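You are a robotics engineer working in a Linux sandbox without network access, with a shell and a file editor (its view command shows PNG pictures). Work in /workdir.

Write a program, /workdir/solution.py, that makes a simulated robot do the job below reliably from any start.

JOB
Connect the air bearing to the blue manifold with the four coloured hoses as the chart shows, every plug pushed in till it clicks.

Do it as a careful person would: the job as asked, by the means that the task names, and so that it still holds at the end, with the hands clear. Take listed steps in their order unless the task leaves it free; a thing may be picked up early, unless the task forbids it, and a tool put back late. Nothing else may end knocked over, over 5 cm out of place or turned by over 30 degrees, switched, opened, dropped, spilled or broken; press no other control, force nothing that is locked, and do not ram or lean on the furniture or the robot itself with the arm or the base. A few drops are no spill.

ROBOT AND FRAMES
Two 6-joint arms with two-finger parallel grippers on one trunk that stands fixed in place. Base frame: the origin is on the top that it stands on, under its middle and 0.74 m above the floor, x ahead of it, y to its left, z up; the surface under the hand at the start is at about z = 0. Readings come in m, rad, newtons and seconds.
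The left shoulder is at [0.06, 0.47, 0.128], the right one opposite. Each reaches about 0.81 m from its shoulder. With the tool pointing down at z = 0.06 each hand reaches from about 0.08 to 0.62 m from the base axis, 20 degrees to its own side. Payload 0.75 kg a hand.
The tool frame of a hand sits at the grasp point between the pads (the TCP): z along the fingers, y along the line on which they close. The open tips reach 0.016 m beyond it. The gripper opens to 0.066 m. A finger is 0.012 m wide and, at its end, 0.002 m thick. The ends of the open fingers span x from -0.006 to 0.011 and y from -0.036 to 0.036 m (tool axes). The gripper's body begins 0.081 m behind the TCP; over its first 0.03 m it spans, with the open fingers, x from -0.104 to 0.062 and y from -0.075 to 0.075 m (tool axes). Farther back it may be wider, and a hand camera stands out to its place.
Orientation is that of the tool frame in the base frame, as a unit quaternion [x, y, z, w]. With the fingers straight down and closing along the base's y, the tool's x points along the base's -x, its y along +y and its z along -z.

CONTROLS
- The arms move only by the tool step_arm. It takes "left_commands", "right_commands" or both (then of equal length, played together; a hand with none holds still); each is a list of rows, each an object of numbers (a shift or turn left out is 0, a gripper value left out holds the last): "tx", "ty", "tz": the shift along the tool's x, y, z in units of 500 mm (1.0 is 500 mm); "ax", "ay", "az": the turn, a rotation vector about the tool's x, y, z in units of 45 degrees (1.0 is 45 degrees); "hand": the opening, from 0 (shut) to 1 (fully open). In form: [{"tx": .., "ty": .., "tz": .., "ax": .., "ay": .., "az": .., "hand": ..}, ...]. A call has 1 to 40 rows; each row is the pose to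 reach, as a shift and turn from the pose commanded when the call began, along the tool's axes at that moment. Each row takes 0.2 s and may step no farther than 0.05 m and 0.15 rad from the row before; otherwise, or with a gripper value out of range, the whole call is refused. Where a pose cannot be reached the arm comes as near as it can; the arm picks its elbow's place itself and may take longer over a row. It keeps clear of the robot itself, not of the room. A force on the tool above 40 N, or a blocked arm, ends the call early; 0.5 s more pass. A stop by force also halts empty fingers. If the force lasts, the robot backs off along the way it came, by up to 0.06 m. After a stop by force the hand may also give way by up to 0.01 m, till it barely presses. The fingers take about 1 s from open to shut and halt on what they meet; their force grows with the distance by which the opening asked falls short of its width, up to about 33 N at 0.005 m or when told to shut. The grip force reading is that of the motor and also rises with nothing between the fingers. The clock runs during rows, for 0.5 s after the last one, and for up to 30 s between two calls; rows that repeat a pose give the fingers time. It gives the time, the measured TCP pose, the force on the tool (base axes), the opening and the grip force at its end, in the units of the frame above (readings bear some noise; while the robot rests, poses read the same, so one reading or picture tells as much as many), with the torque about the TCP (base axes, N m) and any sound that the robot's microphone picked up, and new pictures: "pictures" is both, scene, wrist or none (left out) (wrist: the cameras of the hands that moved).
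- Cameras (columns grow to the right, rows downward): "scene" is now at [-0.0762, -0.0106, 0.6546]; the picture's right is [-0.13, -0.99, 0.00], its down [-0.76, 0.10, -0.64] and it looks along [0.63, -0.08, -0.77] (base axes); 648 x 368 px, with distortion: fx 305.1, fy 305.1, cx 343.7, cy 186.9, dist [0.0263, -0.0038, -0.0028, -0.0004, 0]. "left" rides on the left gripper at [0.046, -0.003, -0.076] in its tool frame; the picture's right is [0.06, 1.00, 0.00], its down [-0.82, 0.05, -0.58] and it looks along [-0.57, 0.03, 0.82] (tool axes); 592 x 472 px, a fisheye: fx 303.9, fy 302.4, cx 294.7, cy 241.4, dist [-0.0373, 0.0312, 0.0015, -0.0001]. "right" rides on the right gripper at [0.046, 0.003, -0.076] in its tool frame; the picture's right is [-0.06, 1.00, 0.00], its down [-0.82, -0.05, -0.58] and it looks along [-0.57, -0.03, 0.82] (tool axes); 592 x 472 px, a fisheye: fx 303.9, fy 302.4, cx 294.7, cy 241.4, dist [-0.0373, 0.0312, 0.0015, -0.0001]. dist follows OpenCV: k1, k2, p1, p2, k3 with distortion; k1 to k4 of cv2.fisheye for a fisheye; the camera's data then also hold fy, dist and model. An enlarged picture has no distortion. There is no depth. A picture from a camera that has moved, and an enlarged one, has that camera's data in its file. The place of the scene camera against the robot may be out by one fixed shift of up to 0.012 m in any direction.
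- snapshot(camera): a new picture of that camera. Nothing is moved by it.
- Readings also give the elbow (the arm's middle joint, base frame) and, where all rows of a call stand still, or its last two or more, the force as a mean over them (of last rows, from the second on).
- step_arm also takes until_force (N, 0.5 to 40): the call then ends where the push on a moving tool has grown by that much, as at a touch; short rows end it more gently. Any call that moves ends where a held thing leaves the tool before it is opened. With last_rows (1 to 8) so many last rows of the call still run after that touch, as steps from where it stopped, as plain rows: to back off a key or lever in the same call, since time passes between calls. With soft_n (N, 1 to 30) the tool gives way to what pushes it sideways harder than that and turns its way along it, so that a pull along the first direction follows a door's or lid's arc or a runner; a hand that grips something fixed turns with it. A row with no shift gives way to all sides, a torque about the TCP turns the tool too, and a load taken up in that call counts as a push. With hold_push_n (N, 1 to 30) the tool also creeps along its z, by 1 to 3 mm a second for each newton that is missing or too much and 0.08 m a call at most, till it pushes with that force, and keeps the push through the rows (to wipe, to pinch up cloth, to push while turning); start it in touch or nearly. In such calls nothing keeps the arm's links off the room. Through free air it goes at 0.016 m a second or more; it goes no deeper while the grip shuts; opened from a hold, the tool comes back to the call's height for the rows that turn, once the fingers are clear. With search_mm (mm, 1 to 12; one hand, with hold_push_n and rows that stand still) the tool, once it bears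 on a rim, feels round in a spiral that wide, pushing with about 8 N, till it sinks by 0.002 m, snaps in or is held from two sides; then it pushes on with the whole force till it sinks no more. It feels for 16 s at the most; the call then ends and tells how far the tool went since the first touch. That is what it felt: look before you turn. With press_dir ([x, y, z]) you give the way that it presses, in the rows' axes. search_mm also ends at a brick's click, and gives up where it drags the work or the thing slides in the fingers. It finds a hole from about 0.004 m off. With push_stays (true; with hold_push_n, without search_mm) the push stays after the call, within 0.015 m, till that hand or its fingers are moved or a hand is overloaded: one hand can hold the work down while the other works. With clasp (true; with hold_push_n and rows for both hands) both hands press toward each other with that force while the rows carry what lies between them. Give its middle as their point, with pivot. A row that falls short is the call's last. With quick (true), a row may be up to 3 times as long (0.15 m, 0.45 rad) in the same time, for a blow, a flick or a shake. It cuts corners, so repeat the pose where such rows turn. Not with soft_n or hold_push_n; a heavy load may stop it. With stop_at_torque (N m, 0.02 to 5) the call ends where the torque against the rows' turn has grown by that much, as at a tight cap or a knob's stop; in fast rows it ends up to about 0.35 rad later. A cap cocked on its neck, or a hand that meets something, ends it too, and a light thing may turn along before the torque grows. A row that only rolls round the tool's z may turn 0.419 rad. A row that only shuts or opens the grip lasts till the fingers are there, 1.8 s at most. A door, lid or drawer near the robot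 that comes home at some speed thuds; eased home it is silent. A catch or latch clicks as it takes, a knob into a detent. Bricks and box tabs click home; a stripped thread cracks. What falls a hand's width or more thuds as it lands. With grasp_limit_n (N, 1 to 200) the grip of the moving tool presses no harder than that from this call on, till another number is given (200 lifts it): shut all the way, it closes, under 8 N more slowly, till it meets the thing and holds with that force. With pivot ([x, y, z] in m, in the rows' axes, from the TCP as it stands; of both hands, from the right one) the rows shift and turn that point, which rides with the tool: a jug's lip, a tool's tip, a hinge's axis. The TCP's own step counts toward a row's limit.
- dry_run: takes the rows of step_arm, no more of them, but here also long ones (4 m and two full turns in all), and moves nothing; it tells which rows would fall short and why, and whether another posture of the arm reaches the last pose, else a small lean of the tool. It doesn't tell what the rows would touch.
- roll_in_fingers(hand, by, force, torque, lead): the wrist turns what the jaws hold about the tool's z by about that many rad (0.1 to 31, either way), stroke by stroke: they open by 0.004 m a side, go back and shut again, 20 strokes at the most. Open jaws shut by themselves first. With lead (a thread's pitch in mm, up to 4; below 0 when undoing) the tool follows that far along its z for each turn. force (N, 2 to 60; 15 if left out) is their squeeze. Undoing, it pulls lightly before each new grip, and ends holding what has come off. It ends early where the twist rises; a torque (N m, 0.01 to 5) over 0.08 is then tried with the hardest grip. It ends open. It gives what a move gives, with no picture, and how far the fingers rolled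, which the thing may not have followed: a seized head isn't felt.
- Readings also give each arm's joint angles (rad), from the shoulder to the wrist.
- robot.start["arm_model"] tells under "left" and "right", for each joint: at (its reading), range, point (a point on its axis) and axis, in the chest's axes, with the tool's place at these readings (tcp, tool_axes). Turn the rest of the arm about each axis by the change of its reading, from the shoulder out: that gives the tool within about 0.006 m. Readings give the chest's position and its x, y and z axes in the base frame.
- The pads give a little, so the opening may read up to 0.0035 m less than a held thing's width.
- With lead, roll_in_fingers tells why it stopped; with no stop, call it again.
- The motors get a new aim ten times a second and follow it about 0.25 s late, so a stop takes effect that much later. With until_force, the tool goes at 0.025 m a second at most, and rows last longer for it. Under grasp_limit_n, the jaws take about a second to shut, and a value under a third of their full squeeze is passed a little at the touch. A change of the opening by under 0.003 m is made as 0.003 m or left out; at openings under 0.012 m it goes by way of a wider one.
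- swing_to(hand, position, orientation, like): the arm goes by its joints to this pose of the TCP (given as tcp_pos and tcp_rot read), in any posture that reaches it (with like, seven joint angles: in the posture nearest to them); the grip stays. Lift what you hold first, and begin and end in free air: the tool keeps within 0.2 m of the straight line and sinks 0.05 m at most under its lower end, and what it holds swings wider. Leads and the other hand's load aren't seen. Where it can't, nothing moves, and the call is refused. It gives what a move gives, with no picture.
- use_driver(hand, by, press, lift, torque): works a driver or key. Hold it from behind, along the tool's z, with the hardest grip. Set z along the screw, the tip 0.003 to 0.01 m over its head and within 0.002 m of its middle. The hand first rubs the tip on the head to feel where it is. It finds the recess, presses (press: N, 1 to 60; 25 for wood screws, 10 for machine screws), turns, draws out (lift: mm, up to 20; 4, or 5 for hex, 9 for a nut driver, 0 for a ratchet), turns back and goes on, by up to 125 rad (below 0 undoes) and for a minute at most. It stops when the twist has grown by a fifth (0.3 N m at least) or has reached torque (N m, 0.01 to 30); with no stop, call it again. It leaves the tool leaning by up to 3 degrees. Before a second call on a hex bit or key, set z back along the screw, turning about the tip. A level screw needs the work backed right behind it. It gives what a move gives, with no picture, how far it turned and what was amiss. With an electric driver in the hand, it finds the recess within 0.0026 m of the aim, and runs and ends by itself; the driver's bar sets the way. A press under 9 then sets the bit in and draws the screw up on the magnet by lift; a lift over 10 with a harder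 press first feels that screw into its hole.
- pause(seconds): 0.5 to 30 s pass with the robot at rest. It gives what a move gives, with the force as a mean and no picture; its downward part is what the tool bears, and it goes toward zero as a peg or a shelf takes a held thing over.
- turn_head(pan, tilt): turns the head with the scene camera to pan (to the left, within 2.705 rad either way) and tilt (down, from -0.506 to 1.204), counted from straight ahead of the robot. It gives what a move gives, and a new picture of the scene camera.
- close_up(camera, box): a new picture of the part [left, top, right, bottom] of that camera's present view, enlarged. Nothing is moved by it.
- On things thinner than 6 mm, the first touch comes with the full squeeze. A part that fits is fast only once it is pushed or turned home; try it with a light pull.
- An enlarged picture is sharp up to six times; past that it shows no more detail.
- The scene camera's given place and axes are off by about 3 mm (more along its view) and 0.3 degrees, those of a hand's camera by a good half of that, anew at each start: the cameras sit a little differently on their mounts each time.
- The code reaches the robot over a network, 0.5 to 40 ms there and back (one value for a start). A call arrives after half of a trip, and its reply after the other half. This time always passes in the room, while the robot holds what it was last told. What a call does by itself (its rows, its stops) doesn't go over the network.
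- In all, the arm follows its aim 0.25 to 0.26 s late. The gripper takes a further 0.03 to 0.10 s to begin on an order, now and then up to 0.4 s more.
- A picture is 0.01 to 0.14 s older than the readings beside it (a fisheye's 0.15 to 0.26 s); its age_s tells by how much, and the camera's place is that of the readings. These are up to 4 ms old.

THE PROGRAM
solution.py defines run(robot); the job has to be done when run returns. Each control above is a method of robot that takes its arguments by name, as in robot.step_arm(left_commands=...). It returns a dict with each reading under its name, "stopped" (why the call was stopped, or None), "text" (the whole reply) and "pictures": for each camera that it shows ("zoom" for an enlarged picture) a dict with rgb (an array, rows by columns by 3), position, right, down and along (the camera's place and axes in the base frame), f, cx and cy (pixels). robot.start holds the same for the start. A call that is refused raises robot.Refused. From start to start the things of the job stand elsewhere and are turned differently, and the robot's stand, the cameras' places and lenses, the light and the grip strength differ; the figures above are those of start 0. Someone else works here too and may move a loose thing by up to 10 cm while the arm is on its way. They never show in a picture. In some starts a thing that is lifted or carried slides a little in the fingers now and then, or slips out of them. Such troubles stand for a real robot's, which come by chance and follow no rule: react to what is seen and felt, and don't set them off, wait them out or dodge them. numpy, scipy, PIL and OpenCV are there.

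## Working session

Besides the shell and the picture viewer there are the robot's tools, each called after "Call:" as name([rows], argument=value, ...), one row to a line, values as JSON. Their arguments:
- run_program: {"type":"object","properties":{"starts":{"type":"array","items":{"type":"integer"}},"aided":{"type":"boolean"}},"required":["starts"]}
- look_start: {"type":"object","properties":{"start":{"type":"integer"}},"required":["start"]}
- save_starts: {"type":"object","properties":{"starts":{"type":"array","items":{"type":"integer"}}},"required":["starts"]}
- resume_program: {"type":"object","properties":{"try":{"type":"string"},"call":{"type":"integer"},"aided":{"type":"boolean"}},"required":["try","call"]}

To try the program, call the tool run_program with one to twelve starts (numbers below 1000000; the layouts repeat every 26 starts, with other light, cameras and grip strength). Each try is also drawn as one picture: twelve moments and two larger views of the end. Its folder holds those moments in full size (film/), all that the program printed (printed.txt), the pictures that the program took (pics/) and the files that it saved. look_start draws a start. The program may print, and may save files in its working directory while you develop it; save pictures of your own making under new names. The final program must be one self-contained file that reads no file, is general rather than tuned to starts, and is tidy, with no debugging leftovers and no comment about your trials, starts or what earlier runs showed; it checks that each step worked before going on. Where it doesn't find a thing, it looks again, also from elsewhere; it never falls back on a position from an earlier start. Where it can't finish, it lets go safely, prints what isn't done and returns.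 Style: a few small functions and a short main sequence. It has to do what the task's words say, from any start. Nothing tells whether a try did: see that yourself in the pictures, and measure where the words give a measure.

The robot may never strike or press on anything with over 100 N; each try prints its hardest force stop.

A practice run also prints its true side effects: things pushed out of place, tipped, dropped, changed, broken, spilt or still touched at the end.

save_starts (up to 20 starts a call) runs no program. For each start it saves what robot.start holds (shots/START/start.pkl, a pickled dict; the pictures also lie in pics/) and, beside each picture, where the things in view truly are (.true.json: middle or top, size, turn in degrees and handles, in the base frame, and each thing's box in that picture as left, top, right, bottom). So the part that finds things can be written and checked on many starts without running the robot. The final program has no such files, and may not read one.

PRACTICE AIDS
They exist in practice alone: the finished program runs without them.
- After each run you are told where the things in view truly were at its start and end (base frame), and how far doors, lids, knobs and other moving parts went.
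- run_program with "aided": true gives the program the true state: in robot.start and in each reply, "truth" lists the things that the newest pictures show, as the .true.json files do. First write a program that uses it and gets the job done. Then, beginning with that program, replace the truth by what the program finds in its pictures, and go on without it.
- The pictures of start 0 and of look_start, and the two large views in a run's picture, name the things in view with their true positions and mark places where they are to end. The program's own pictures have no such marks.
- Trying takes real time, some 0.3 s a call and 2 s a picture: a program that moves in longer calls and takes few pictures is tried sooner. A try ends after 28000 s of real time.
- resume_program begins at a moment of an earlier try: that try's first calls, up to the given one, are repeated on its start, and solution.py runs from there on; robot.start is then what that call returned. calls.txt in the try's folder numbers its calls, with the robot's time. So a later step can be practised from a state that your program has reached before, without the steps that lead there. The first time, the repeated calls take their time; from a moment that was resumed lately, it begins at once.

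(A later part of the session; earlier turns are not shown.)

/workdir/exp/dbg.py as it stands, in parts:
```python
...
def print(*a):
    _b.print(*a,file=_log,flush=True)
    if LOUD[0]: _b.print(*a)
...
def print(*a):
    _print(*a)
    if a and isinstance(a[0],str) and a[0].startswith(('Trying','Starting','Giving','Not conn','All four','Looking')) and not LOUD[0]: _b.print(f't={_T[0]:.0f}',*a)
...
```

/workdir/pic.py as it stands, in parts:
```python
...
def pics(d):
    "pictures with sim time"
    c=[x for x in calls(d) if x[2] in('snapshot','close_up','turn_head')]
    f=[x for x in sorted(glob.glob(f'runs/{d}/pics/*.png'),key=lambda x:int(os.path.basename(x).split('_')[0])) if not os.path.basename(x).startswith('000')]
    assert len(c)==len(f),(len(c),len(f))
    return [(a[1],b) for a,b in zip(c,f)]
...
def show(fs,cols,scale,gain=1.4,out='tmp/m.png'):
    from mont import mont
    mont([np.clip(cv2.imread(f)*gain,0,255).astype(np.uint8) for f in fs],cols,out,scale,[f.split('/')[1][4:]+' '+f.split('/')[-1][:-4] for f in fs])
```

Call:
run_program(starts=[1,2,3,4,5,6,7,9,10,11,13,14])

```text
start 1: the program ran to its end; ended at 720 s after 717 calls; force stops 0; side effects: none; picture: runs/047_start1/film.png
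truly, at the start (base frame, m): blue test hose middle [0.467, 0.248, 0.004]; blue hose plug middle [0.402, 0.181, 0.008], turned 146.0 degrees; blue hose plug middle [0.457, 0.15, 0.008], turned 150.0 degrees; yellow test hose middle [0.288, -0.36, 0.004]; yellow hose plug middle [0.292, -0.263, 0.008], turned 155.0 degrees; yellow hose plug middle [0.351, -0.287, 0.008], turned -17.0 degrees; red test hose middle [0.151, 0.172, 0.004]; red hose plug middle [0.15, 0.076, 0.008], turned 19.0 degrees; red hose plug middle [0.21, 0.096, 0.008], turned -163.0 degrees; green test hose middle [0.476, -0.362, 0.004]; green hose plug middle [0.45, -0.268, 0.008], turned 172.0 degrees; green hose plug middle [0.514, -0.273, 0.008], turned 169.0 degrees; hose chart middle [0.635, 0.073, 0.133], turned -80.0 degrees
truly, at the end (base frame, m): blue test hose middle [0.418, 0.029, 0.133]; blue hose plug middle [0.433, 0.085, 0.046], turned 175.0 degrees; blue hose plug middle [0.391, -0.035, 0.046], turned 164.0 degrees; yellow test hose middle [0.359, 0.022, 0.13]; yellow hose plug middle [0.307, -0.035, 0.046], turned -29.0 degrees; yellow hose plug middle [0.391, 0.085, 0.046], turned -68.0 degrees; red test hose middle [0.417, 0.032, 0.122]; red hose plug middle [0.349, 0.085, 0.046], turned -151.0 degrees; red hose plug middle [0.433, -0.035, 0.046], turned 150.0 degrees; green test hose middle [0.333, 0.022, 0.134]; green hose plug middle [0.349, -0.035, 0.046], turned 6.0 degrees; green hose plug middle [0.307, 0.085, 0.046], turned 3.0 degrees
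t=48 Looking: DROP right [ 0.25  -0.154  0.411] ['left', 'right']
t=52 Trying again: a move was stopped (slip).
t=232 Trying again: the yellow plug is not where it was expected.
t=309 Looking: DROP left [0.392 0.101 0.291] ['left', 'right']
t=313 Trying again: a move was stopped (slip).
t=710 Trying again: the green plug's socket is not in view.
t=720 All four hoses are connected.

start 2: the program ran to its end; ended at 657 s after 673 calls; force stops 0; side effects: none; picture: runs/047_start2/film.png
truly, at the start (base frame, m): blue test hose middle [0.482, 0.216, 0.004]; blue hose plug middle [0.439, 0.129, 0.008], turned 160.0 degrees; blue hose plug middle [0.503, 0.121, 0.008], turned 172.0 degrees; yellow test hose middle [0.29, -0.441, 0.004]; yellow hose plug middle [0.221, -0.373, 0.008], turned -157.0 degrees; yellow hose plug middle [0.279, -0.345, 0.008], turned 31.0 degrees; red test hose middle [0.25, 0.221, 0.004]; red hose plug middle [0.234, 0.126, 0.008], turned 10.0 degrees; red hose plug middle [0.297, 0.136, 0.008], turned -172.0 degrees; green test hose middle [0.376, -0.436, 0.004]; green hose plug middle [0.352, -0.342, 0.008], turned 171.0 degrees; green hose plug middle [0.416, -0.347, 0.008], turned 168.0 degrees; hose chart middle [0.64, -0.221, 0.133], turned -89.0 degrees
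truly, at the end (base frame, m): blue test hose middle [0.417, -0.075, 0.133]; blue hose plug middle [0.433, -0.015, 0.046], turned 170.0 degrees; blue hose plug middle [0.391, -0.135, 0.046], turned 165.0 degrees; yellow test hose middle [0.339, -0.068, 0.13]; yellow hose plug middle [0.391, -0.015, 0.046], turned 164.0 degrees; yellow hose plug middle [0.307, -0.135, 0.046], turned 156.0 degrees; red test hose middle [0.398, -0.073, 0.131]; red hose plug middle [0.349, -0.015, 0.046], turned 173.0 degrees; red hose plug middle [0.433, -0.135, 0.046], turned 164.0 degrees; green test hose middle [0.334, -0.074, 0.133]; green hose plug middle [0.349, -0.135, 0.046], turned 17.0 degrees; green hose plug middle [0.307, -0.015, 0.046], turned 19.0 degrees
t=72 Looking: DROP left [ 0.353 -0.013  0.11 ] ['left', 'right']
t=76 Trying again: a move was stopped (slip).
t=388 Looking: DROP left [0.436 0.013 0.103] ['left', 'right']
t=392 Trying again: a move was stopped (slip).
t=657 All four hoses are connected.

start 3: the program ran to its end; ended at 669 s after 642 calls; force stops 0; side effects: none; picture: runs/047_start3/film.png
truly, at the start (base frame, m): blue test hose middle [0.378, 0.299, 0.004]; blue hose plug middle [0.334, 0.213, 0.008], turned 160.0 degrees; blue hose plug middle [0.398, 0.204, 0.008], turned 171.0 degrees; yellow test hose middle [0.287, -0.353, 0.004]; yellow hose plug middle [0.256, -0.262, 0.008], turned 177.0 degrees; yellow hose plug middle [0.32, -0.262, 0.008], turned 4.0 degrees; red test hose middle [0.182, 0.305, 0.004]; red hose plug middle [0.203, 0.21, 0.008], turned 33.0 degrees; red hose plug middle [0.257, 0.244, 0.008], turned -150.0 degrees; green test hose middle [0.416, -0.349, 0.004]; green hose plug middle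 [0.367, -0.266, 0.008], turned -173.0 degrees; green hose plug middle [0.43, -0.254, 0.008], turned -176.0 degrees; hose chart middle [0.58, 0.006, 0.133], turned -85.0 degrees
truly, at the end (base frame, m): blue test hose middle [0.368, 0.022, 0.133]; blue hose plug middle [0.383, 0.085, 0.046], turned 173.0 degrees; blue hose plug middle [0.341, -0.035, 0.046], turned 162.0 degrees; yellow test hose middle [0.292, 0.027, 0.131]; yellow hose plug middle [0.341, 0.085, 0.046], turned 175.0 degrees; yellow hose plug middle [0.257, -0.035, 0.046], turned 166.0 degrees; red test hose middle [0.334, 0.021, 0.131]; red hose plug middle [0.383, -0.035, 0.046], turned 16.0 degrees; red hose plug middle [0.299, 0.085, 0.046], turned 50.0 degrees; green test hose middle [0.268, 0.024, 0.133]; green hose plug middle [0.257, 0.085, 0.046], turned 164.0 degrees; green hose plug middle [0.299, -0.035, 0.046], turned 164.0 degrees
t=41 Trying again: the hand pushes the red hose away.
t=101 Looking: DROP right [ 0.38  -0.053  0.112] ['left', 'right']
t=105 Trying again: a move was stopped (slip).
t=242 Looking: DROP left [0.25  0.151 0.408] ['left']
t=246 Trying again: a move was stopped (slip).
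t=246 Starting over: the yellow hose has slipped out of the fingers.
t=669 All four hoses are connected.

start 4: the program ran to its end; ended at 647 s after 643 calls; force stops 0; side effects: none; picture: runs/047_start4/film.png
truly, at the start (base frame, m): blue test hose middle [0.457, 0.324, 0.004]; blue hose plug middle [0.436, 0.23, 0.008], turned 174.0 degrees; blue hose plug middle [0.5, 0.237, 0.008], turned -175.0 degrees; yellow test hose middle [0.278, -0.213, 0.004]; yellow hose plug middle [0.199, -0.157, 0.008], turned -148.0 degrees; yellow hose plug middle [0.25, -0.12, 0.008], turned 8.0 degrees; red test hose middle [0.234, 0.327, 0.004]; red hose plug middle [0.161, 0.265, 0.008], turned -30.0 degrees; red hose plug middle [0.216, 0.232, 0.008], turned 148.0 degrees; green test hose middle [0.499, -0.292, 0.004]; green hose plug middle [0.424, -0.231, 0.008], turned -152.0 degrees; green hose plug middle [0.478, -0.198, 0.008], turned -155.0 degrees; hose chart middle [0.65, 0.021, 0.133], turned -86.0 degrees
truly, at the end (base frame, m): blue test hose middle [0.415, 0.069, 0.134]; blue hose plug middle [0.433, 0.135, 0.046], turned 166.0 degrees; blue hose plug middle [0.391, 0.015, 0.046], turned 156.0 degrees; yellow test hose middle [0.341, 0.081, 0.13]; yellow hose plug middle [0.391, 0.135, 0.046], turned 155.0 degrees; yellow hose plug middle [0.307, 0.015, 0.046], turned 99.0 degrees; red test hose middle [0.386, 0.067, 0.129]; red hose plug middle [0.433, 0.015, 0.046], turned 39.0 degrees; red hose plug middle [0.349, 0.135, 0.046], turned -56.0 degrees; green test hose middle [0.315, 0.072, 0.132]; green hose plug middle [0.307, 0.135, 0.046], turned 164.0 degrees; green hose plug middle [0.349, 0.015, 0.046], turned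 155.0 degrees
t=37 Trying again: the hand pushes the red hose away.
t=73 Looking: DROP right [ 0.251 -0.075  0.295] ['left', 'right']
t=77 Trying again: a move was stopped (slip).
t=241 Looking: DROP right [ 0.251 -0.079  0.304] ['left', 'right']
t=244 Trying again: a move was stopped (slip).
t=647 All four hoses are connected.

start 5: the program ran to its end; ended at 708 s after 718 calls; force stops 0; side effects: none; picture: runs/047_start5/film.png
truly, at the start (base frame, m): blue test hose middle [0.416, 0.281, 0.004]; blue hose plug middle [0.361, 0.2, 0.008], turned 153.0 degrees; blue hose plug middle [0.423, 0.184, 0.008], turned 164.0 degrees; yellow test hose middle [0.21, -0.396, 0.004]; yellow hose plug middle [0.162, -0.312, 0.008], turned -172.0 degrees; yellow hose plug middle [0.224, -0.3, 0.008], turned 11.0 degrees; red test hose middle [0.145, 0.292, 0.004]; red hose plug middle [0.09, 0.213, 0.008], turned -15.0 degrees; red hose plug middle [0.152, 0.196, 0.008], turned 163.0 degrees; green test hose middle [0.272, -0.318, 0.004]; green hose plug middle [0.287, -0.22, 0.008], turned 144.0 degrees; green hose plug middle [0.34, -0.255, 0.008], turned 140.0 degrees; hose chart middle [0.522, -0.088, 0.133], turned -93.0 degrees
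truly, at the end (base frame, m): blue test hose middle [0.319, 0.021, 0.133]; blue hose plug middle [0.333, 0.085, 0.046], turned 168.0 degrees; blue hose plug middle [0.291, -0.035, 0.046], turned 158.0 degrees; yellow test hose middle [0.256, 0.026, 0.131]; yellow hose plug middle [0.207, -0.035, 0.046], turned 15.0 degrees; yellow hose plug middle [0.291, 0.085, 0.046], turned 21.0 degrees; red test hose middle [0.296, 0.024, 0.131]; red hose plug middle [0.249, 0.085, 0.046], turned 161.0 degrees; red hose plug middle [0.333, -0.035, 0.046], turned 153.0 degrees; green test hose middle [0.231, 0.02, 0.133]; green hose plug middle [0.207, 0.085, 0.046], turned -124.0 degrees; green hose plug middle [0.249, -0.035, 0.046], turned -153.0 degrees
t=26 Looking: DROP left [0.25 0.27 0.34] ['left']
t=30 Starting over: a move was stopped (slip).
t=511 Looking: DROP left [0.25  0.151 0.407] ['left']
t=515 Trying again: a move was stopped (slip).
t=515 Starting over: the green hose has slipped out of the fingers.
t=526 Starting over: the green plug is not where it was expected.
t=708 All four hoses are connected.

start 6: the program ran to its end; ended at 659 s after 682 calls; force stops 0; side effects: none; picture: runs/047_start6/film.png
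truly, at the start (base frame, m): blue test hose middle [0.324, 0.336, 0.004]; blue hose plug middle [0.33, 0.239, 0.008], turned -170.0 degrees; blue hose plug middle [0.389, 0.264, 0.008], turned -158.0 degrees; yellow test hose middle [0.123, -0.248, 0.004]; yellow hose plug middle [0.129, -0.152, 0.008], turned 154.0 degrees; yellow hose plug middle [0.189, -0.176, 0.008], turned -19.0 degrees; red test hose middle [0.133, 0.291, 0.004]; red hose plug middle [0.137, 0.194, 0.008], turned 22.0 degrees; red hose plug middle [0.196, 0.218, 0.008], turned -160.0 degrees; green test hose middle [0.435, -0.363, 0.004]; green hose plug middle [0.422, -0.267, 0.008], turned 165.0 degrees; green hose plug middle [0.485, -0.28, 0.008], turned 162.0 degrees; hose chart middle [0.568, 0.005, 0.133], turned -83.0 degrees
truly, at the end (base frame, m): blue test hose middle [0.354, 0.023, 0.133]; blue hose plug middle [0.341, -0.035, 0.046], turned -1.0 degrees; blue hose plug middle [0.383, 0.085, 0.046], turned 30.0 degrees; yellow test hose middle [0.306, 0.026, 0.131]; yellow hose plug middle [0.257, -0.035, 0.046], turned 18.0 degrees; yellow hose plug middle [0.341, 0.085, 0.046], turned 17.0 degrees; red test hose middle [0.334, 0.021, 0.131]; red hose plug middle [0.383, -0.035, 0.046], turned 20.0 degrees; red hose plug middle [0.299, 0.085, 0.046], turned 20.0 degrees; green test hose middle [0.284, 0.024, 0.134]; green hose plug middle [0.299, -0.035, 0.046], turned 12.0 degrees; green hose plug middle [0.257, 0.085, 0.046], turned 19.0 degrees
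t=167 Looking: DROP right [ 0.207 -0.216  0.291] ['right']
t=171 Starting over: a move was stopped (slip).
t=394 Looking: DROP right [ 0.344 -0.06   0.106] ['left', 'right']
t=397 Trying again: a move was stopped (slip).
t=658 All four hoses are connected.

start 7: the program ran to its end; ended at 546 s after 567 calls; force stops 0; side effects: none; picture: runs/047_start7/film.png
truly, at the start (base frame, m): blue test hose middle [0.418, 0.206, 0.004]; blue hose plug middle [0.354, 0.134, 0.008], turned 145.0 degrees; blue hose plug middle [0.413, 0.109, 0.008], turned 156.0 degrees; yellow test hose middle [0.248, -0.509, 0.004]; yellow hose plug middle [0.23, -0.414, 0.008], turned 168.0 degrees; yellow hose plug middle [0.293, -0.424, 0.008], turned -4.0 degrees; red test hose middle [0.178, 0.14, 0.004]; red hose plug middle [0.105, 0.077, 0.008], turned -29.0 degrees; red hose plug middle [0.16, 0.045, 0.008], turned 149.0 degrees; green test hose middle [0.447, -0.39, 0.004]; green hose plug middle [0.4, -0.306, 0.008], turned 161.0 degrees; green hose plug middle [0.463, -0.294, 0.008], turned -177.0 degrees; hose chart middle [0.608, -0.078, 0.133], turned -91.0 degrees
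truly, at the end (base frame, m): blue test hose middle [0.369, -0.078, 0.133]; blue hose plug middle [0.383, -0.015, 0.046], turned 171.0 degrees; blue hose plug middle [0.341, -0.135, 0.046], turned 158.0 degrees; yellow test hose middle [0.306, -0.074, 0.131]; yellow hose plug middle [0.257, -0.135, 0.046], turned 23.0 degrees; yellow hose plug middle [0.341, -0.015, 0.046], turned 28.0 degrees; red test hose middle [0.345, -0.075, 0.131]; red hose plug middle [0.299, -0.015, 0.046], turned -141.0 degrees; red hose plug middle [0.383, -0.135, 0.046], turned 160.0 degrees; green test hose middle [0.269, -0.077, 0.133]; green hose plug middle [0.257, -0.015, 0.046], turned 167.0 degrees; green hose plug middle [0.299, -0.135, 0.046], turned 172.0 degrees
t=44 Looking: DROP left [ 0.254 -0.079  0.242] ['left', 'right']
t=48 Trying again: a move was stopped (slip).
t=546 All four hoses are connected.

start 9: the program ran to its end; ended at 675 s after 661 calls; force stops 0; side effects: none; picture: runs/047_start9/film.png
truly, at the start (base frame, m): blue test hose middle [0.399, 0.328, 0.004]; blue hose plug middle [0.365, 0.238, 0.008], turned 166.0 degrees; blue hose plug middle [0.429, 0.236, 0.008], turned 177.0 degrees; yellow test hose middle [0.189, -0.297, 0.004]; yellow hose plug middle [0.154, -0.208, 0.008], turned 179.0 degrees; yellow hose plug middle [0.218, -0.205, 0.008], turned 17.0 degrees; red test hose middle [0.165, 0.306, 0.004]; red hose plug middle [0.158, 0.21, 0.008], turned 16.0 degrees; red hose plug middle [0.22, 0.226, 0.008], turned -166.0 degrees; green test hose middle [0.263, -0.335, 0.004]; green hose plug middle [0.284, -0.24, 0.008], turned 144.0 degrees; green hose plug middle [0.338, -0.274, 0.008], turned 142.0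 degrees; hose chart middle [0.587, -0.017, 0.133], turned -87.0 degrees
truly, at the end (base frame, m): blue test hose middle [0.376, 0.016, 0.131]; blue hose plug middle [0.383, 0.085, 0.046], turned 155.0 degrees; blue hose plug middle [0.341, -0.035, 0.046], turned 142.0 degrees; yellow test hose middle [0.295, 0.026, 0.131]; yellow hose plug middle [0.341, 0.085, 0.046], turned 140.0 degrees; yellow hose plug middle [0.257, -0.035, 0.046], turned 166.0 degrees; red test hose middle [0.332, 0.022, 0.131]; red hose plug middle [0.383, -0.035, 0.046], turned -51.0 degrees; red hose plug middle [0.299, 0.085, 0.046], turned 36.0 degrees; green test hose middle [0.285, 0.027, 0.133]; green hose plug middle [0.299, -0.035, 0.046], turned 22.0 degrees; green hose plug middle [0.257, 0.085, 0.046], turned 18.0 degrees
t=48 Looking: DROP right [ 0.251 -0.156  0.412] ['left', 'right']
t=52 Trying again: a move was stopped (slip).
t=408 Looking: DROP right [ 0.336 -0.044  0.109] ['left', 'right']
t=412 Trying again: a move was stopped (slip).
t=420 Trying again: the blue plug is not where it was expected.
t=665 Trying again: the green plug's socket is not in view.
t=675 All four hoses are connected.

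start 10: the program ran to its end; ended at 662 s after 654 calls; force stops 0; side effects: none; picture: runs/047_start10/film.png
truly, at the start (base frame, m): blue test hose middle [0.3, 0.301, 0.004]; blue hose plug middle [0.23, 0.233, 0.008], turned 141.0 degrees; blue hose plug middle [0.287, 0.205, 0.008], turned 152.0 degrees; yellow test hose middle [0.221, -0.337, 0.004]; yellow hose plug middle [0.158, -0.263, 0.008], turned -162.0 degrees; yellow hose plug middle [0.217, -0.24, 0.008], turned 26.0 degrees; red test hose middle [0.114, 0.277, 0.004]; red hose plug middle [0.044, 0.21, 0.008], turned -26.0 degrees; red hose plug middle [0.101, 0.181, 0.008], turned 152.0 degrees; green test hose middle [0.347, -0.285, 0.004]; green hose plug middle [0.292, -0.205, 0.008], turned -169.0 degrees; green hose plug middle [0.354, -0.188, 0.008], turned -172.0 degrees; hose chart middle [0.506, 0.005, 0.133], turned -86.0 degrees
truly, at the end (base frame, m): blue test hose middle [0.277, 0.073, 0.131]; blue hose plug middle [0.283, 0.135, 0.046], turned -156.0 degrees; blue hose plug middle [0.241, 0.015, 0.046], turned 155.0 degrees; yellow test hose middle [0.207, 0.077, 0.13]; yellow hose plug middle [0.157, 0.015, 0.046], turned 22.0 degrees; yellow hose plug middle [0.241, 0.135, 0.046], turned 21.0 degrees; red test hose middle [0.25, 0.077, 0.131]; red hose plug middle [0.199, 0.135, 0.046], turned 172.0 degrees; red hose plug middle [0.283, 0.015, 0.046], turned -172.0 degrees; green test hose middle [0.185, 0.075, 0.134]; green hose plug middle [0.199, 0.015, 0.046], turned 28.0 degrees; green hose plug middle [0.157, 0.135, 0.046], turned 23.0 degrees
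t=67 Looking: DROP left [0.2   0.139 0.11 ] ['left', 'right']
t=72 Trying again: a move was stopped (slip).
t=357 Looking: DROP right [ 0.248 -0.154  0.411] ['left', 'right']
t=361 Trying again: a move was stopped (slip).
t=662 All four hoses are connected.

start 11: the program ran to its end; ended at 702 s after 725 calls; force stops 0; side effects: none; picture: runs/047_start11/film.png
truly, at the start (base frame, m): blue test hose middle [0.44, 0.139, 0.004]; blue hose plug middle [0.394, 0.054, 0.008], turned 158.0 degrees; blue hose plug middle [0.457, 0.044, 0.008], turned 169.0 degrees; yellow test hose middle [0.242, -0.508, 0.004]; yellow hose plug middle [0.257, -0.413, 0.008], turned 149.0 degrees; yellow hose plug middle [0.313, -0.443, 0.008], turned -24.0 degrees; red test hose middle [0.256, 0.121, 0.004]; red hose plug middle [0.254, 0.024, 0.008], turned 19.0 degrees; red hose plug middle [0.315, 0.044, 0.008], turned -163.0 degrees; green test hose middle [0.437, -0.512, 0.004]; green hose plug middle [0.425, -0.416, 0.008], turned 164.0 degrees; green hose plug middle [0.487, -0.429, 0.008], turned 161.0 degrees; hose chart middle [0.664, -0.234, 0.133], turned -89.0 degrees
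truly, at the end (base frame, m): blue test hose middle [0.417, -0.128, 0.133]; blue hose plug middle [0.433, -0.065, 0.046], turned 179.0 degrees; blue hose plug middle [0.391, -0.185, 0.046], turned 159.0 degrees; yellow test hose middle [0.356, -0.124, 0.131]; yellow hose plug middle [0.307, -0.185, 0.046], turned 10.0 degrees; yellow hose plug middle [0.391, -0.065, 0.046], turned 18.0 degrees; red test hose middle [0.384, -0.127, 0.131]; red hose plug middle [0.433, -0.185, 0.046], turned 7.0 degrees; red hose plug middle [0.349, -0.065, 0.046], turned 5.0 degrees; green test hose middle [0.334, -0.125, 0.133]; green hose plug middle [0.349, -0.185, 0.046], turned 8.0 degrees; green hose plug middle [0.307, -0.065, 0.046], turned 3.0 degrees
t=21 Looking: DROP left [0.248 0.133 0.306] ['left']
t=25 Starting over: a move was stopped (slip).
t=606 Looking: DROP left [ 0.305 -0.049  0.278] ['left', 'right']
t=610 Trying again: a move was stopped (slip).
t=702 All four hoses are connected.

start 13: the program ran to its end; ended at 678 s after 704 calls; force stops 1, the hardest at 53 N; side effects: none; picture: runs/047_start13/film.png
truly, at the start (base frame, m): blue test hose middle [0.334, 0.282, 0.004]; blue hose plug middle [0.303, 0.19, 0.008], turned 168.0 degrees; blue hose plug middle [0.367, 0.191, 0.008], turned 180.0 degrees; yellow test hose middle [0.088, -0.276, 0.004]; yellow hose plug middle [0.087, -0.179, 0.008], turned 159.0 degrees; yellow hose plug middle [0.148, -0.199, 0.008], turned -14.0 degrees; red test hose middle [0.149, 0.193, 0.004]; red hose plug middle [0.08, 0.126, 0.008], turned -26.0 degrees; red hose plug middle [0.137, 0.097, 0.008], turned 152.0 degrees; green test hose middle [0.376, -0.404, 0.004]; green hose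 plug middle [0.348, -0.311, 0.008], turned 174.0 degrees; green hose plug middle [0.412, -0.314, 0.008], turned 170.0 degrees; hose chart middle [0.504, 0.002, 0.133], turned -92.0 degrees
truly, at the end (base frame, m): blue test hose middle [0.32, -0.024, 0.133]; blue hose plug middle [0.333, 0.035, 0.046], turned 159.0 degrees; blue hose plug middle [0.291, -0.085, 0.046], turned 158.0 degrees; yellow test hose middle [0.245, -0.026, 0.131]; yellow hose plug middle [0.291, 0.035, 0.046], turned 154.0 degrees; yellow hose plug middle [0.207, -0.085, 0.046], turned 165.0 degrees; red test hose middle [0.286, -0.027, 0.131]; red hose plug middle [0.333, -0.085, 0.046], turned 27.0 degrees; red hose plug middle [0.249, 0.035, 0.046], turned 15.0 degrees; green test hose middle [0.219, -0.027, 0.133]; green hose plug middle [0.207, 0.035, 0.046], turned 157.0 degrees; green hose plug middle [0.249, -0.085, 0.046], turned 166.0 degrees
t=22 Looking: DROP left [0.197 0.192 0.333] ['left']
t=26 Starting over: a move was stopped (slip).
t=38 Starting over: a move was stopped (stopped in row 3 (left hand): the force on the tool passed its limit at 53 N (the readings are from after the stop); the commanded pose is now the measured one).
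t=544 Looking: DROP left [0.252 0.149 0.407] ['left']
t=549 Trying again: a move was stopped (slip).
t=549 Starting over: the red hose has slipped out of the fingers.
t=678 All four hoses are connected.

start 14: the program ran to its end; ended at 676 s after 676 calls; force stops 0; side effects: none; picture: runs/047_start14/film.png
truly, at the start (base frame, m): blue test hose middle [0.4, 0.342, 0.004]; blue hose plug middle [0.358, 0.254, 0.008], turned 161.0 degrees; blue hose plug middle [0.422, 0.247, 0.008], turned 173.0 degrees; yellow test hose middle [0.093, -0.308, 0.004]; yellow hose plug middle [0.122, -0.216, 0.008], turned 140.0 degrees; yellow hose plug middle [0.174, -0.254, 0.008], turned -33.0 degrees; red test hose middle [0.214, 0.302, 0.004]; red hose plug middle [0.231, 0.207, 0.008], turned 30.0 degrees; red hose plug middle [0.287, 0.239, 0.008], turned -152.0 degrees; green test hose middle [0.26, -0.276, 0.004]; green hose plug middle [0.245, -0.18, 0.008], turned 166.0 degrees; green hose plug middle [0.308, -0.192, 0.008], turned 163.0 degrees; hose chart middle [0.479, -0.041, 0.133], turned -85.0 degrees
truly, at the end (base frame, m): blue test hose middle [0.272, 0.071, 0.133]; blue hose plug middle [0.283, 0.135, 0.046], turned 166.0 degrees; blue hose plug middle [0.241, 0.015, 0.046], turned 165.0 degrees; yellow test hose middle [0.193, 0.078, 0.131]; yellow hose plug middle [0.241, 0.135, 0.046], turned 156.0 degrees; yellow hose plug middle [0.157, 0.015, 0.046], turned 175.0 degrees; red test hose middle [0.249, 0.076, 0.13]; red hose plug middle [0.199, 0.135, 0.046], turned 157.0 degrees; red hose plug middle [0.283, 0.015, 0.046], turned 152.0 degrees; green test hose middle [0.173, 0.075, 0.133]; green hose plug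 middle [0.157, 0.135, 0.046], turned 160.0 degrees; green hose plug middle [0.199, 0.015, 0.046], turned 138.0 degrees
t=33 Looking: DROP left [0.25  0.223 0.421] ['left']
t=37 Starting over: a move was stopped (slip).
t=533 Looking: DROP right [ 0.249 -0.076  0.3  ] ['left', 'right']
t=537 Trying again: a move was stopped (slip).
t=676 All four hoses are connected.
```

```bash
cd /workdir; sed -n 1,75p runs/047_start13/log.txt | cut -c1-230; cat pic.py | head -40
```

```text
pic 0 None
pic 1 scene
pic 2 scene
    survey {'red': (2, 0), 'yellow': (1, 3), 'blue': (0, 1), 'green': (3, 2)} [0.457 0.042 0.   ] [[0.33249329608938366, 0.04022290502793498, 0.036499999999999984], [0.33178938547485853, -0.08014581005586388, 0.036499999999999984]
pic 3 scene
    unseated []
pic 4 scene
pic 5 scene
    choose_plug ('red', [0.138, 0.108], -120)
===== red
t=10.2 l [0.138 0.114 0.136] err [ 0.3  5.6 -1.9] 1.0° F [-1.8, 9.3, -1.5] op 0.066 q [-0.01  1.29  2.41]
pic 6 left
    find_plug [0.15  0.113 0.002] [-0.465 -0.885  0.028] moved [12.  5. -6.]
t=11.7 l [0.153 0.108 0.064] err [ 3.1 -4.9  2.6] 0.8° F [0.5, -1.9, 4.5] op 0.04 q [0.   1.03 2.4 ]
pic 7 left
    find_plug [0.147 0.111 0.005] [-0.485 -0.874 -0.036] moved [-3. -2.  3.]
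t=12.7 l [0.148 0.111 0.033] err [ 0.8  0.1 -2. ] 0.5° F [0.2, -1.3, 4.5] op 0.0281 q [-0.    0.95  2.4 ]
pic 8 left
    find_plug [0.146 0.108 0.008] [-0.484 -0.873 -0.059] moved [-1. -3.  4.]
t=13.8 l [0.145 0.112 0.035] err [-0.9  3.6 -3.8] 1.0° F [-1.6, 8.5, -1.7] op 0.0281 q [0.   0.97 2.4 ]
pic 9 left
    find_plug [0.146 0.108 0.01 ] [-0.482 -0.875 -0.044] moved [-0. -1.  1.]
t=14.8 l [0.144 0.109 0.037] err [-1.5  0.8 -2.5] 0.6° F [-0.1, 4.2, -4.2] op 0.0281 q [0.   0.98 2.41]
pic 10 left
    find_plug [0.146 0.108 0.009] [-0.478 -0.879 -0.005] moved [ 1.  0. -1.]
t=16.1 l [0.147 0.102 0.028] err [ 1.1 -5.7  8.9] 1.3° F [0.1, -3.5, 3.1] op 0.0281 q [0.   0.92 2.4 ]
t=17.2 l [0.146 0.108 0.019] err [-0.1 -0.2 -0.3] 0.6° F [0.5, -2.1, 4.3] op 0.0281 q [0.   0.9  2.41]
    grip left 0.0145 33.4
t=20.1 l [0.144 0.111 0.167] err [ -2.    2.4 -10.5] 1.9° F [0.5, -1.2, -6.3] op 0.0145 q [0.   1.41 2.42]
t=22.0 l [0.197 0.192 0.333] err [-0.4  1.3 -0.5] 0.5° F [-0.3, -0.7, -6.9] op 0.0145 q [0.   1.94 2.19]
Looking: DROP left [0.197 0.192 0.333] ['left']
   >> step_arm ['heard: thud']
    grip left 0.0396 0.1
    grip left 0.0 25.6
Starting over: a move was stopped (slip).
pic 11 scene
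    unseated []
pic 12 scene
pic 13 scene
    choose_plug ('red', [0.218, 0.282], -174)
===== red
t=33.7 l [0.217 0.285 0.14 ] err [-0.7  3.1  2.2] 0.6° F [-0.7, 2.1, 0.8] op 0.0655 q [-0.01  1.26  0.98]
pic 14 left
    find_plug [0.223 0.289 0.002] [-0.986 -0.166  0.031] moved [ 5.  7. -6.]
t=35.2 l [0.225 0.286 0.065] err [ 1.9 -3.4  3. ] 0.8° F [-0.5, -0.5, 5.1] op 0.0396 q [-0.01  0.97  1.01]
pic 15 left
    find_plug [0.221 0.285 0.009] [-0.989 -0.142 -0.031] moved [-2. -4.  6.]
t=36.2 l [0.222 0.286 0.038] err [ 0.7  1.1 -0.9] 0.7° F [1.2, -1.4, 4.8] op 0.0276 q [0.   0.86 1.  ]
pic 16 left
    find_plug [0.22  0.283 0.009] [-0.988 -0.138 -0.066] moved [-1. -1.  1.]
   >> step_arm ['stopped in row 3 (left hand): the force on the tool passed its limit at 53 N (the readings are from after the stop); the commanded pose is now the measured one']
Starting over: a move was stopped (stopped in row 3 (left hand): the force on the tool passed its limit at 53 N (the readings are from after the stop); the commanded pose is now the measured one).
    grip left 0.0274 0.0
t=39.8 l [0.218 0.285 0.073] err [-3.5  3.7 -5.4] 1.1° F [0.2, -0.9, -8.2] op 0.0276 q [0.   1.01 0.99]
t=41.3 l [0.218 0.364 0.169] err [ 0.3 -0.9 -4.7] 0.4° F [0.8, -1.4, -5.5] op 0.0276 q [0.   1.42 0.72]
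t=42.3 l [0.217 0.365 0.191] err [-1.   0.6  0.8] 0.1° F [0.5, -0.8, -6.6] op 0.0276 q [0.   1.5  0.72]
pic 17 scene
    unseated []
pic 18 scene
pic 19 scene
    choose_plug ('yellow', [0.144, -0.198], 72)
===== yellow
t=49.7 r [ 0.211 -0.325  0.272] err [-2.  -1.5  2.2] 0.6° F [1.3, -0.1, 4.9] op 0.066 q [-0.01  1.74 -1.69]
t=53.2 r [ 0.148 -0.2    0.138] err [ 4.3 -1.8 -0.5] 0.4° F [0.9, -0.6, 4.3] op 0.066 q [-0.    1.24 -2.97]
pic 20 right
    find_plug [ 0.144 -0.206 -0.001] [0.337 0.941 0.017] moved [ 0. -8. -9.]
t=54.6 r [ 0.143 -0.205  0.058] err [-0.9  1.1 -0.6] 0.6° F [1.2, 0.9, 4.5] op 0.04 q [-0.    0.95 -2.97]
pic 21 right
    find_plug [ 0.145 -0.205  0.004] [ 0.325  0.945 -0.032] moved [1. 1. 6.]
t=55.7 r [ 0.144 -0.203  0.035] err [-1.3  1.6  0.7] 0.4° F [0.2, 0.9, 4.6] op 0.0281 q [ 0.    0.87 -2.96]
pic 22 right
    find_plug [ 0.145 -0.205  0.006] [ 0.325  0.946 -0.022] moved [0. 0. 1.]
t=56.9 r [ 0.144 -0.204  0.017] err [-0.8  0.1  1.3] 0.2° F [0.9, 2.1, 5.2] op 0.0281 q [-0.    0.79 -2.96]
    grip right 0.0145 33.1
t=59.8 r [ 0.144 -0.204  0.167] err [  0.   -0.2 -10. ] 1.8° F [1.0, 1.1, -6.9] op 0.0145 q [-0.    1.37 -2.96]
import glob,re,sys,os,cv2,numpy as np,json
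def calls(d): return [(int(l.split()[0]),float(l.split()[1]),l.split()[3]) for l in open(f'runs/{d}/calls.txt') if l[0].isdigit()]
def pics(d):
    "pictures with sim time"
    c=[x for x in calls(d) if x[2] in('snapshot','close_up','turn_head')]
    f=[x for x in sorted(glob.glob(f'runs/{d}/pics/*.png'),key=lambda x:int(os.path.basename(x).split('_')[0])) if not os.path.basename(x).startswith('000')]
    assert len(c)==len(f),(len(c),len(f))
    return [(a[1],b) for a,b in zip(c,f)]
def before(d,t,k=1,kind=''):
    return [f for tt,f in pics(d) if tt<=t+0.5 and re.search(kind,f)][-k:]
def show(fs,cols,scale,gain=1.4,out='tmp/m.png'):
    from mont import mont
    mont([np.clip(cv2.imread(f)*gain,0,255).astype(np.uint8) for f in fs],cols,out,scale,[f.split('/')[1][4:]+' '+f.split('/')[-1][:-4] for f in fs])
```

```bash
cd /workdir && for s in 1 9; do grep -n "socket is not in view" -B16 -A3 runs/047_start$s/log.txt | cut -c1-200; done; grep -n "not where it was" -B12 -A3 runs/047_start5/log.txt | cut -c1-200
```

```text
1144-    press right step 4 lead 12 F [ 3.3  1.3 15.4]
1145-pic 299 right
1146-    look right off [  0.1   0.7 -11.9] tilt [ 0.6 -2.1] q [0.69 0.28] E [1.9 3.5 0.6] lean 42 p [6.6 1.7 6. ]
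1147-t=707.0 r [ 0.34  -0.032  0.058] err [-0.7  2.5  3.8] 0.6° F [2.9, 3.0, 17.8] op 0.0145 q [ 1.04  0.61 -1.53]
1148-    press right step 4 lead 16 F [ 2.9  3.  17.8]
1149-pic 300 right
1150-    look right off [  0.2   0.7 -12.6] tilt [ 0.8 -1.5] q [0.72 0.31] E [3.3 3.7 0.9] lean 42 p [6.5 1.8 5.9]
1151-t=708.6 r [ 0.34  -0.032  0.058] err [-0.6  1.6  4.3] 0.4° F [3.1, 3.2, 19.5] op 0.0145 q [ 1.09  0.62 -1.59]
1152-    press right step 4 lead 20 F [ 3.1  3.2 19.5]
1153-pic 301 right
1154-    look right off [  0.1   0.4 -12.8] tilt [ 0.5 -1.8] q [0.77 0.25] E [4.5 3.6 1. ] lean 43 p [6.8 1.6 5.9]
1155-   >> step_arm ['heard: snap']
1156-t=710.2 r [ 0.34  -0.031  0.054] err [-0.3  2.6  0.7] 0.5° F [2.1, 6.7, 17.3] op 0.0145 q [ 1.17  0.62 -1.67]
1157-    press right step 4 lead 21 F [ 2.1  6.7 17.3]
1158-pic 302 right
1159-pic 303 right
1160:Trying again: the green plug's socket is not in view.
1161-    grip left 0.0264 0.0
1162-    grip right 0.0251 0.1
1163-t=714.2 l [0.316 0.125 0.091] err [ 0.7 -1.1 -6.1] 0.7° F [7.5, -6.4, -4.7] op 0.0264 q [ 1.11  0.66 -1.62]
1064-    press right step 4 lead 35 F [-5.6  3.7 25.6]
1065-pic 278 right
1066-    look right off [ -0.1  -0.9 -10.3] tilt [0.7 2.5] q [0.73 0.39] E [-2.3 -2.3  3.2] lean 57 p [ 5.6 -1.4  6.3]
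1067-t=662.1 r [ 0.287 -0.036  0.057] err [ 1.7 -1.1  3.1] 0.6° F [-9.0, -3.7, 29.2] op 0.0146 q [ 1.76  0.56 -2.32]
1068-    press right step 4 lead 38 F [-9.  -3.7 29.2]
1069-pic 279 right
1070-    look right off [ -0.   -1.2 -11.3] tilt [-0.1  0.2] q [0.77 0.43] E [-2.8 -3.   2.4] lean 58 p [ 5.4 -1.   6.8]
1071-t=663.6 r [ 0.287 -0.036  0.057] err [ 1.   0.2 -0.4] 0.1° F [-5.6, -1.4, 30.1] op 0.0146 q [ 1.76  0.56 -2.32]
1072-    press right step 0 lead 38 F [-5.6 -1.4 30.1]
1073-pic 280 right
1074-    look right off [ -0.   -0.9 -11.8] tilt [0.3 0.6] q [0.81 0.37] E [-3.1 -2.7  2.9] lean 58 p [ 5.2 -1.1  6.7]
1075-   >> step_arm ['heard: snap']
1076-t=665.1 r [ 0.287 -0.035  0.052] err [ 0.5  0.1 -4.1] 0.9° F [-4.6, -1.0, 30.5] op 0.0146 q [ 1.72  0.55 -2.27]
1077-    press right step 0 lead 34 F [-4.6 -1.  30.5]
1078-pic 281 right
1079-pic 282 right
1080:Trying again: the green plug's socket is not in view.
1081-    grip left 0.0262 0.0
1082-    grip right 0.0257 0.2
1083-t=669.1 l [0.255 0.124 0.089] err [ 0.2  2.2 -7.2] 0.6° F [7.3, -7.8, -4.4] op 0.0262 q [ 1.18  0.62 -1.84]
848-===== green
849-t=522.3 l [0.198 0.181 0.135] err [ 0.1  7.  -3.5] 1.2° F [-2.9, 8.3, -1.7] op 0.066 q [-0.01  1.26  0.19]
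850-pic 227 left
851-    find_plug [0.207 0.16  0.008] [-0.373  0.924 -0.083] moved [  9. -14.   0.]
852-t=523.6 l [0.209 0.155 0.074] err [ 2.  -5.5  5.7] 0.8° F [-0.3, -1.1, 5.2] op 0.0401 q [-0.    1.04 -0.05]
853-pic 228 left
854-    find_plug [0.199 0.162 0.014] [-0.316  0.944 -0.096] moved [-8.  1.  5.]
855-t=524.7 l [0.2   0.161 0.043] err [ 1.1 -0.6 -0.4] 0.2° F [0.9, -2.2, 5.1] op 0.0279 q [ 0.    0.94 -0.1 ]
856-pic 229 left
857-    find_plug [0.192 0.158 0.009] [-0.422  0.895 -0.142] moved [-7. -4. -4.]
858-t=525.8 l [0.192 0.158 0.039] err [-0.1  0.4 -0.2] 0.3° F [1.0, -1.3, 5.6] op 0.0279 q [0.   0.94 0.04]
859-pic 230 left
860:Starting over: the green plug is not where it was expected.
861-    grip left 0.0248 0.0
862-t=528.8 l [0.189 0.163 0.077] err [ -2.4   5.2 -10.6] 1.7° F [0.4, -0.6, -7.7] op 0.0252 q [-0.    1.09  0.04]
863-t=530.3 l [0.188 0.242 0.177] err [-0.8 -1.1 -0.4] 0.4° F [1.4, -1.3, -7.1] op 0.0252 q [-0.    1.41 -0.07]
```

```bash
cd /workdir && python3 - <<'E'
from pic import *
p=pics('047_start13')
show([p[i][1] for i in (14,15,16,18)],2,1.0)
p=pics('047_start5')
print(p[226:232])
show([p[i][1] for i in (227,228,229,230)],2,1.0,out='tmp/m2.png')
E
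```

```text
[(519.3, 'runs/047_start5/pics/567_zoom.png'), (522.3, 'runs/047_start5/pics/569_left.png'), (523.6, 'runs/047_start5/pics/571_left.png'), (524.7, 'runs/047_start5/pics/573_left.png'), (525.9, 'runs/047_start5/pics/575_left.png'), (532.9, 'runs/047_start5/pics/581_zoom.png')]
```

View /workdir/tmp/m.png

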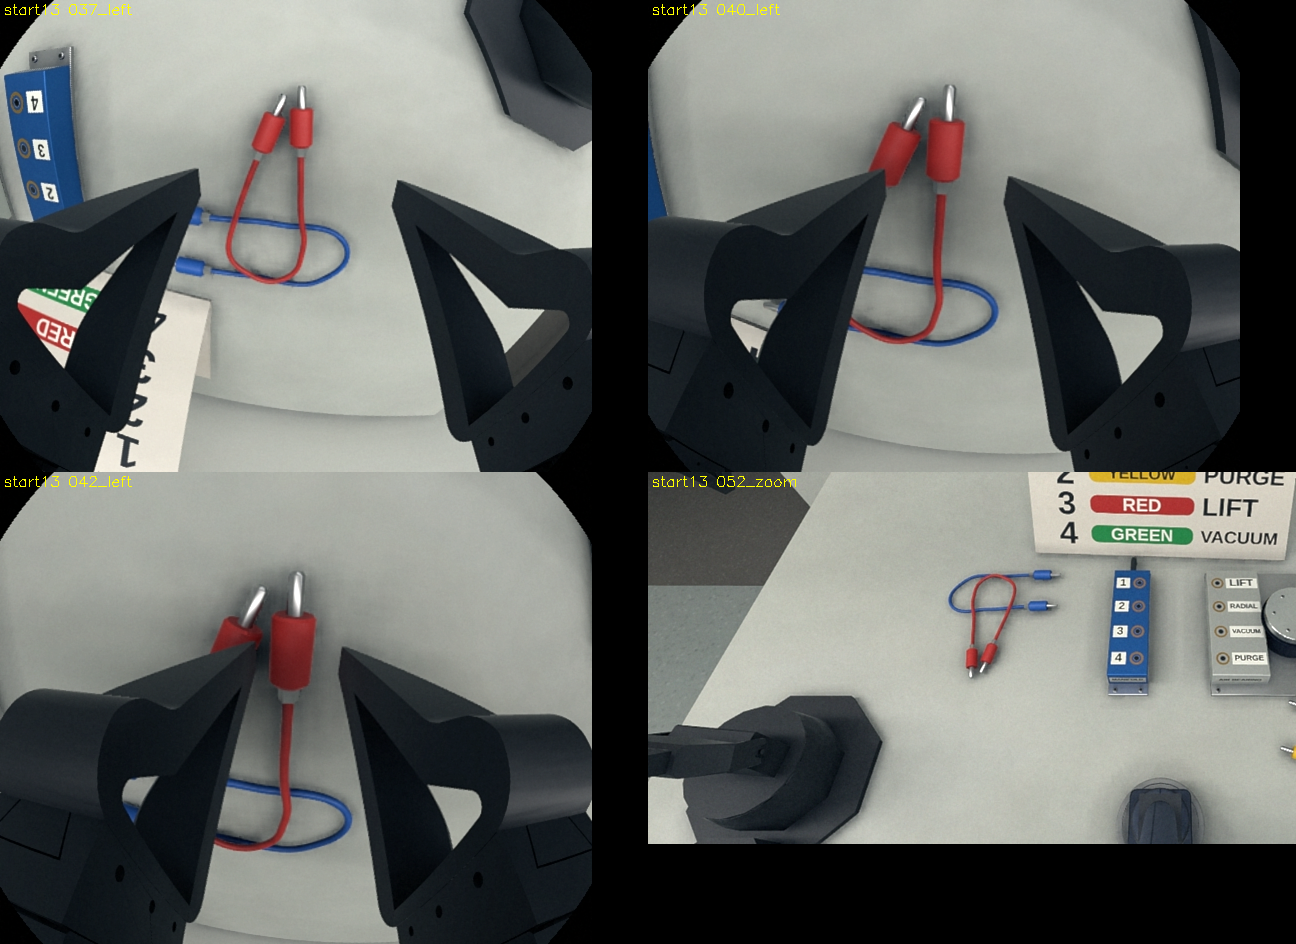

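View /workdir/tmp/m2.png

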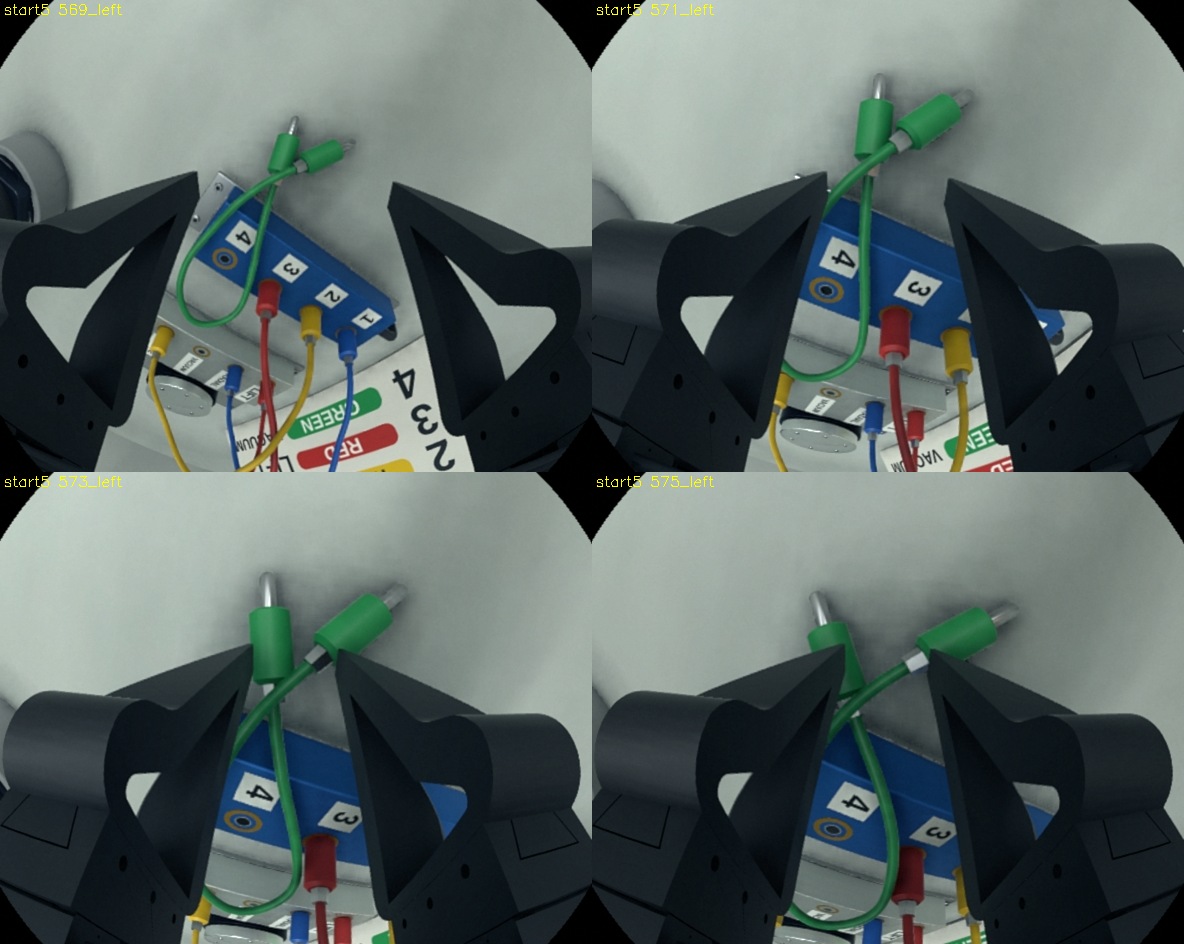

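```bash
cd /workdir && python3 - <<'E'
import glob,re,numpy as np
free=[];low=[]
for f in glob.glob('runs/04[167]_start*/log.txt')+glob.glob('runs/035_start*/log.txt'):
    for l in open(f):
        m=re.match(r't=[\d.]+ [lr] \[(.*?)\] err \[(.*?)\].*F \[(.*?)\] op ([\d.]+)',l)
        if m and 0.0268<float(m[4])<0.029:
            p=np.array(m[1].split(),float);F=np.array(m[3].split(','),float)
            if p[2]<0.027: low.append(F[2])
            elif p[2]<0.05: free.append(F[2])
for a in (free,low): print(len(a),np.percentile(a,[0,1,10,50,90,99,100]), np.sort(a)[-12:])
E
grep -h "force stops\|stopped in row" runs/0{35,41,46,47}_start*/log.txt | cut -c1-160 | grep ">>"
```

```text
344 [-6.9   -5.114 -1.37   4.     5.2    5.8    6.1  ] [5.6 5.6 5.6 5.6 5.7 5.8 5.8 5.8 5.8 5.9 6.  6.1]
320 [-6.7   -4.048  2.49   4.7    9.7   20.526 25.4  ] [13.6 13.9 14.6 14.6 15.1 15.3 16.1 16.8 21.4 21.6 21.6 25.4]
   >> step_arm ['stopped in row 3 (left hand): the force on the tool passed its limit at 40 N (the readings are from after the stop); the commanded pose is now 
   >> step_arm ['stopped in row 2 (right hand): the force on the tool passed its limit at 40 N (the readings are from after the stop); the commanded pose is now
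   >> step_arm ['stopped in row 2 (right hand): the force on the tool passed its limit at 40 N (the readings are from after the stop); the commanded pose is now
   >> step_arm ['stopped in row 2 (right hand): the force on the tool passed its limit at 40 N (the readings are from after the stop); the commanded pose is now
   >> step_arm ['stopped in row 3 (left hand): the force on the tool passed its limit at 53 N (the readings are from after the stop); the commanded pose is now 
```

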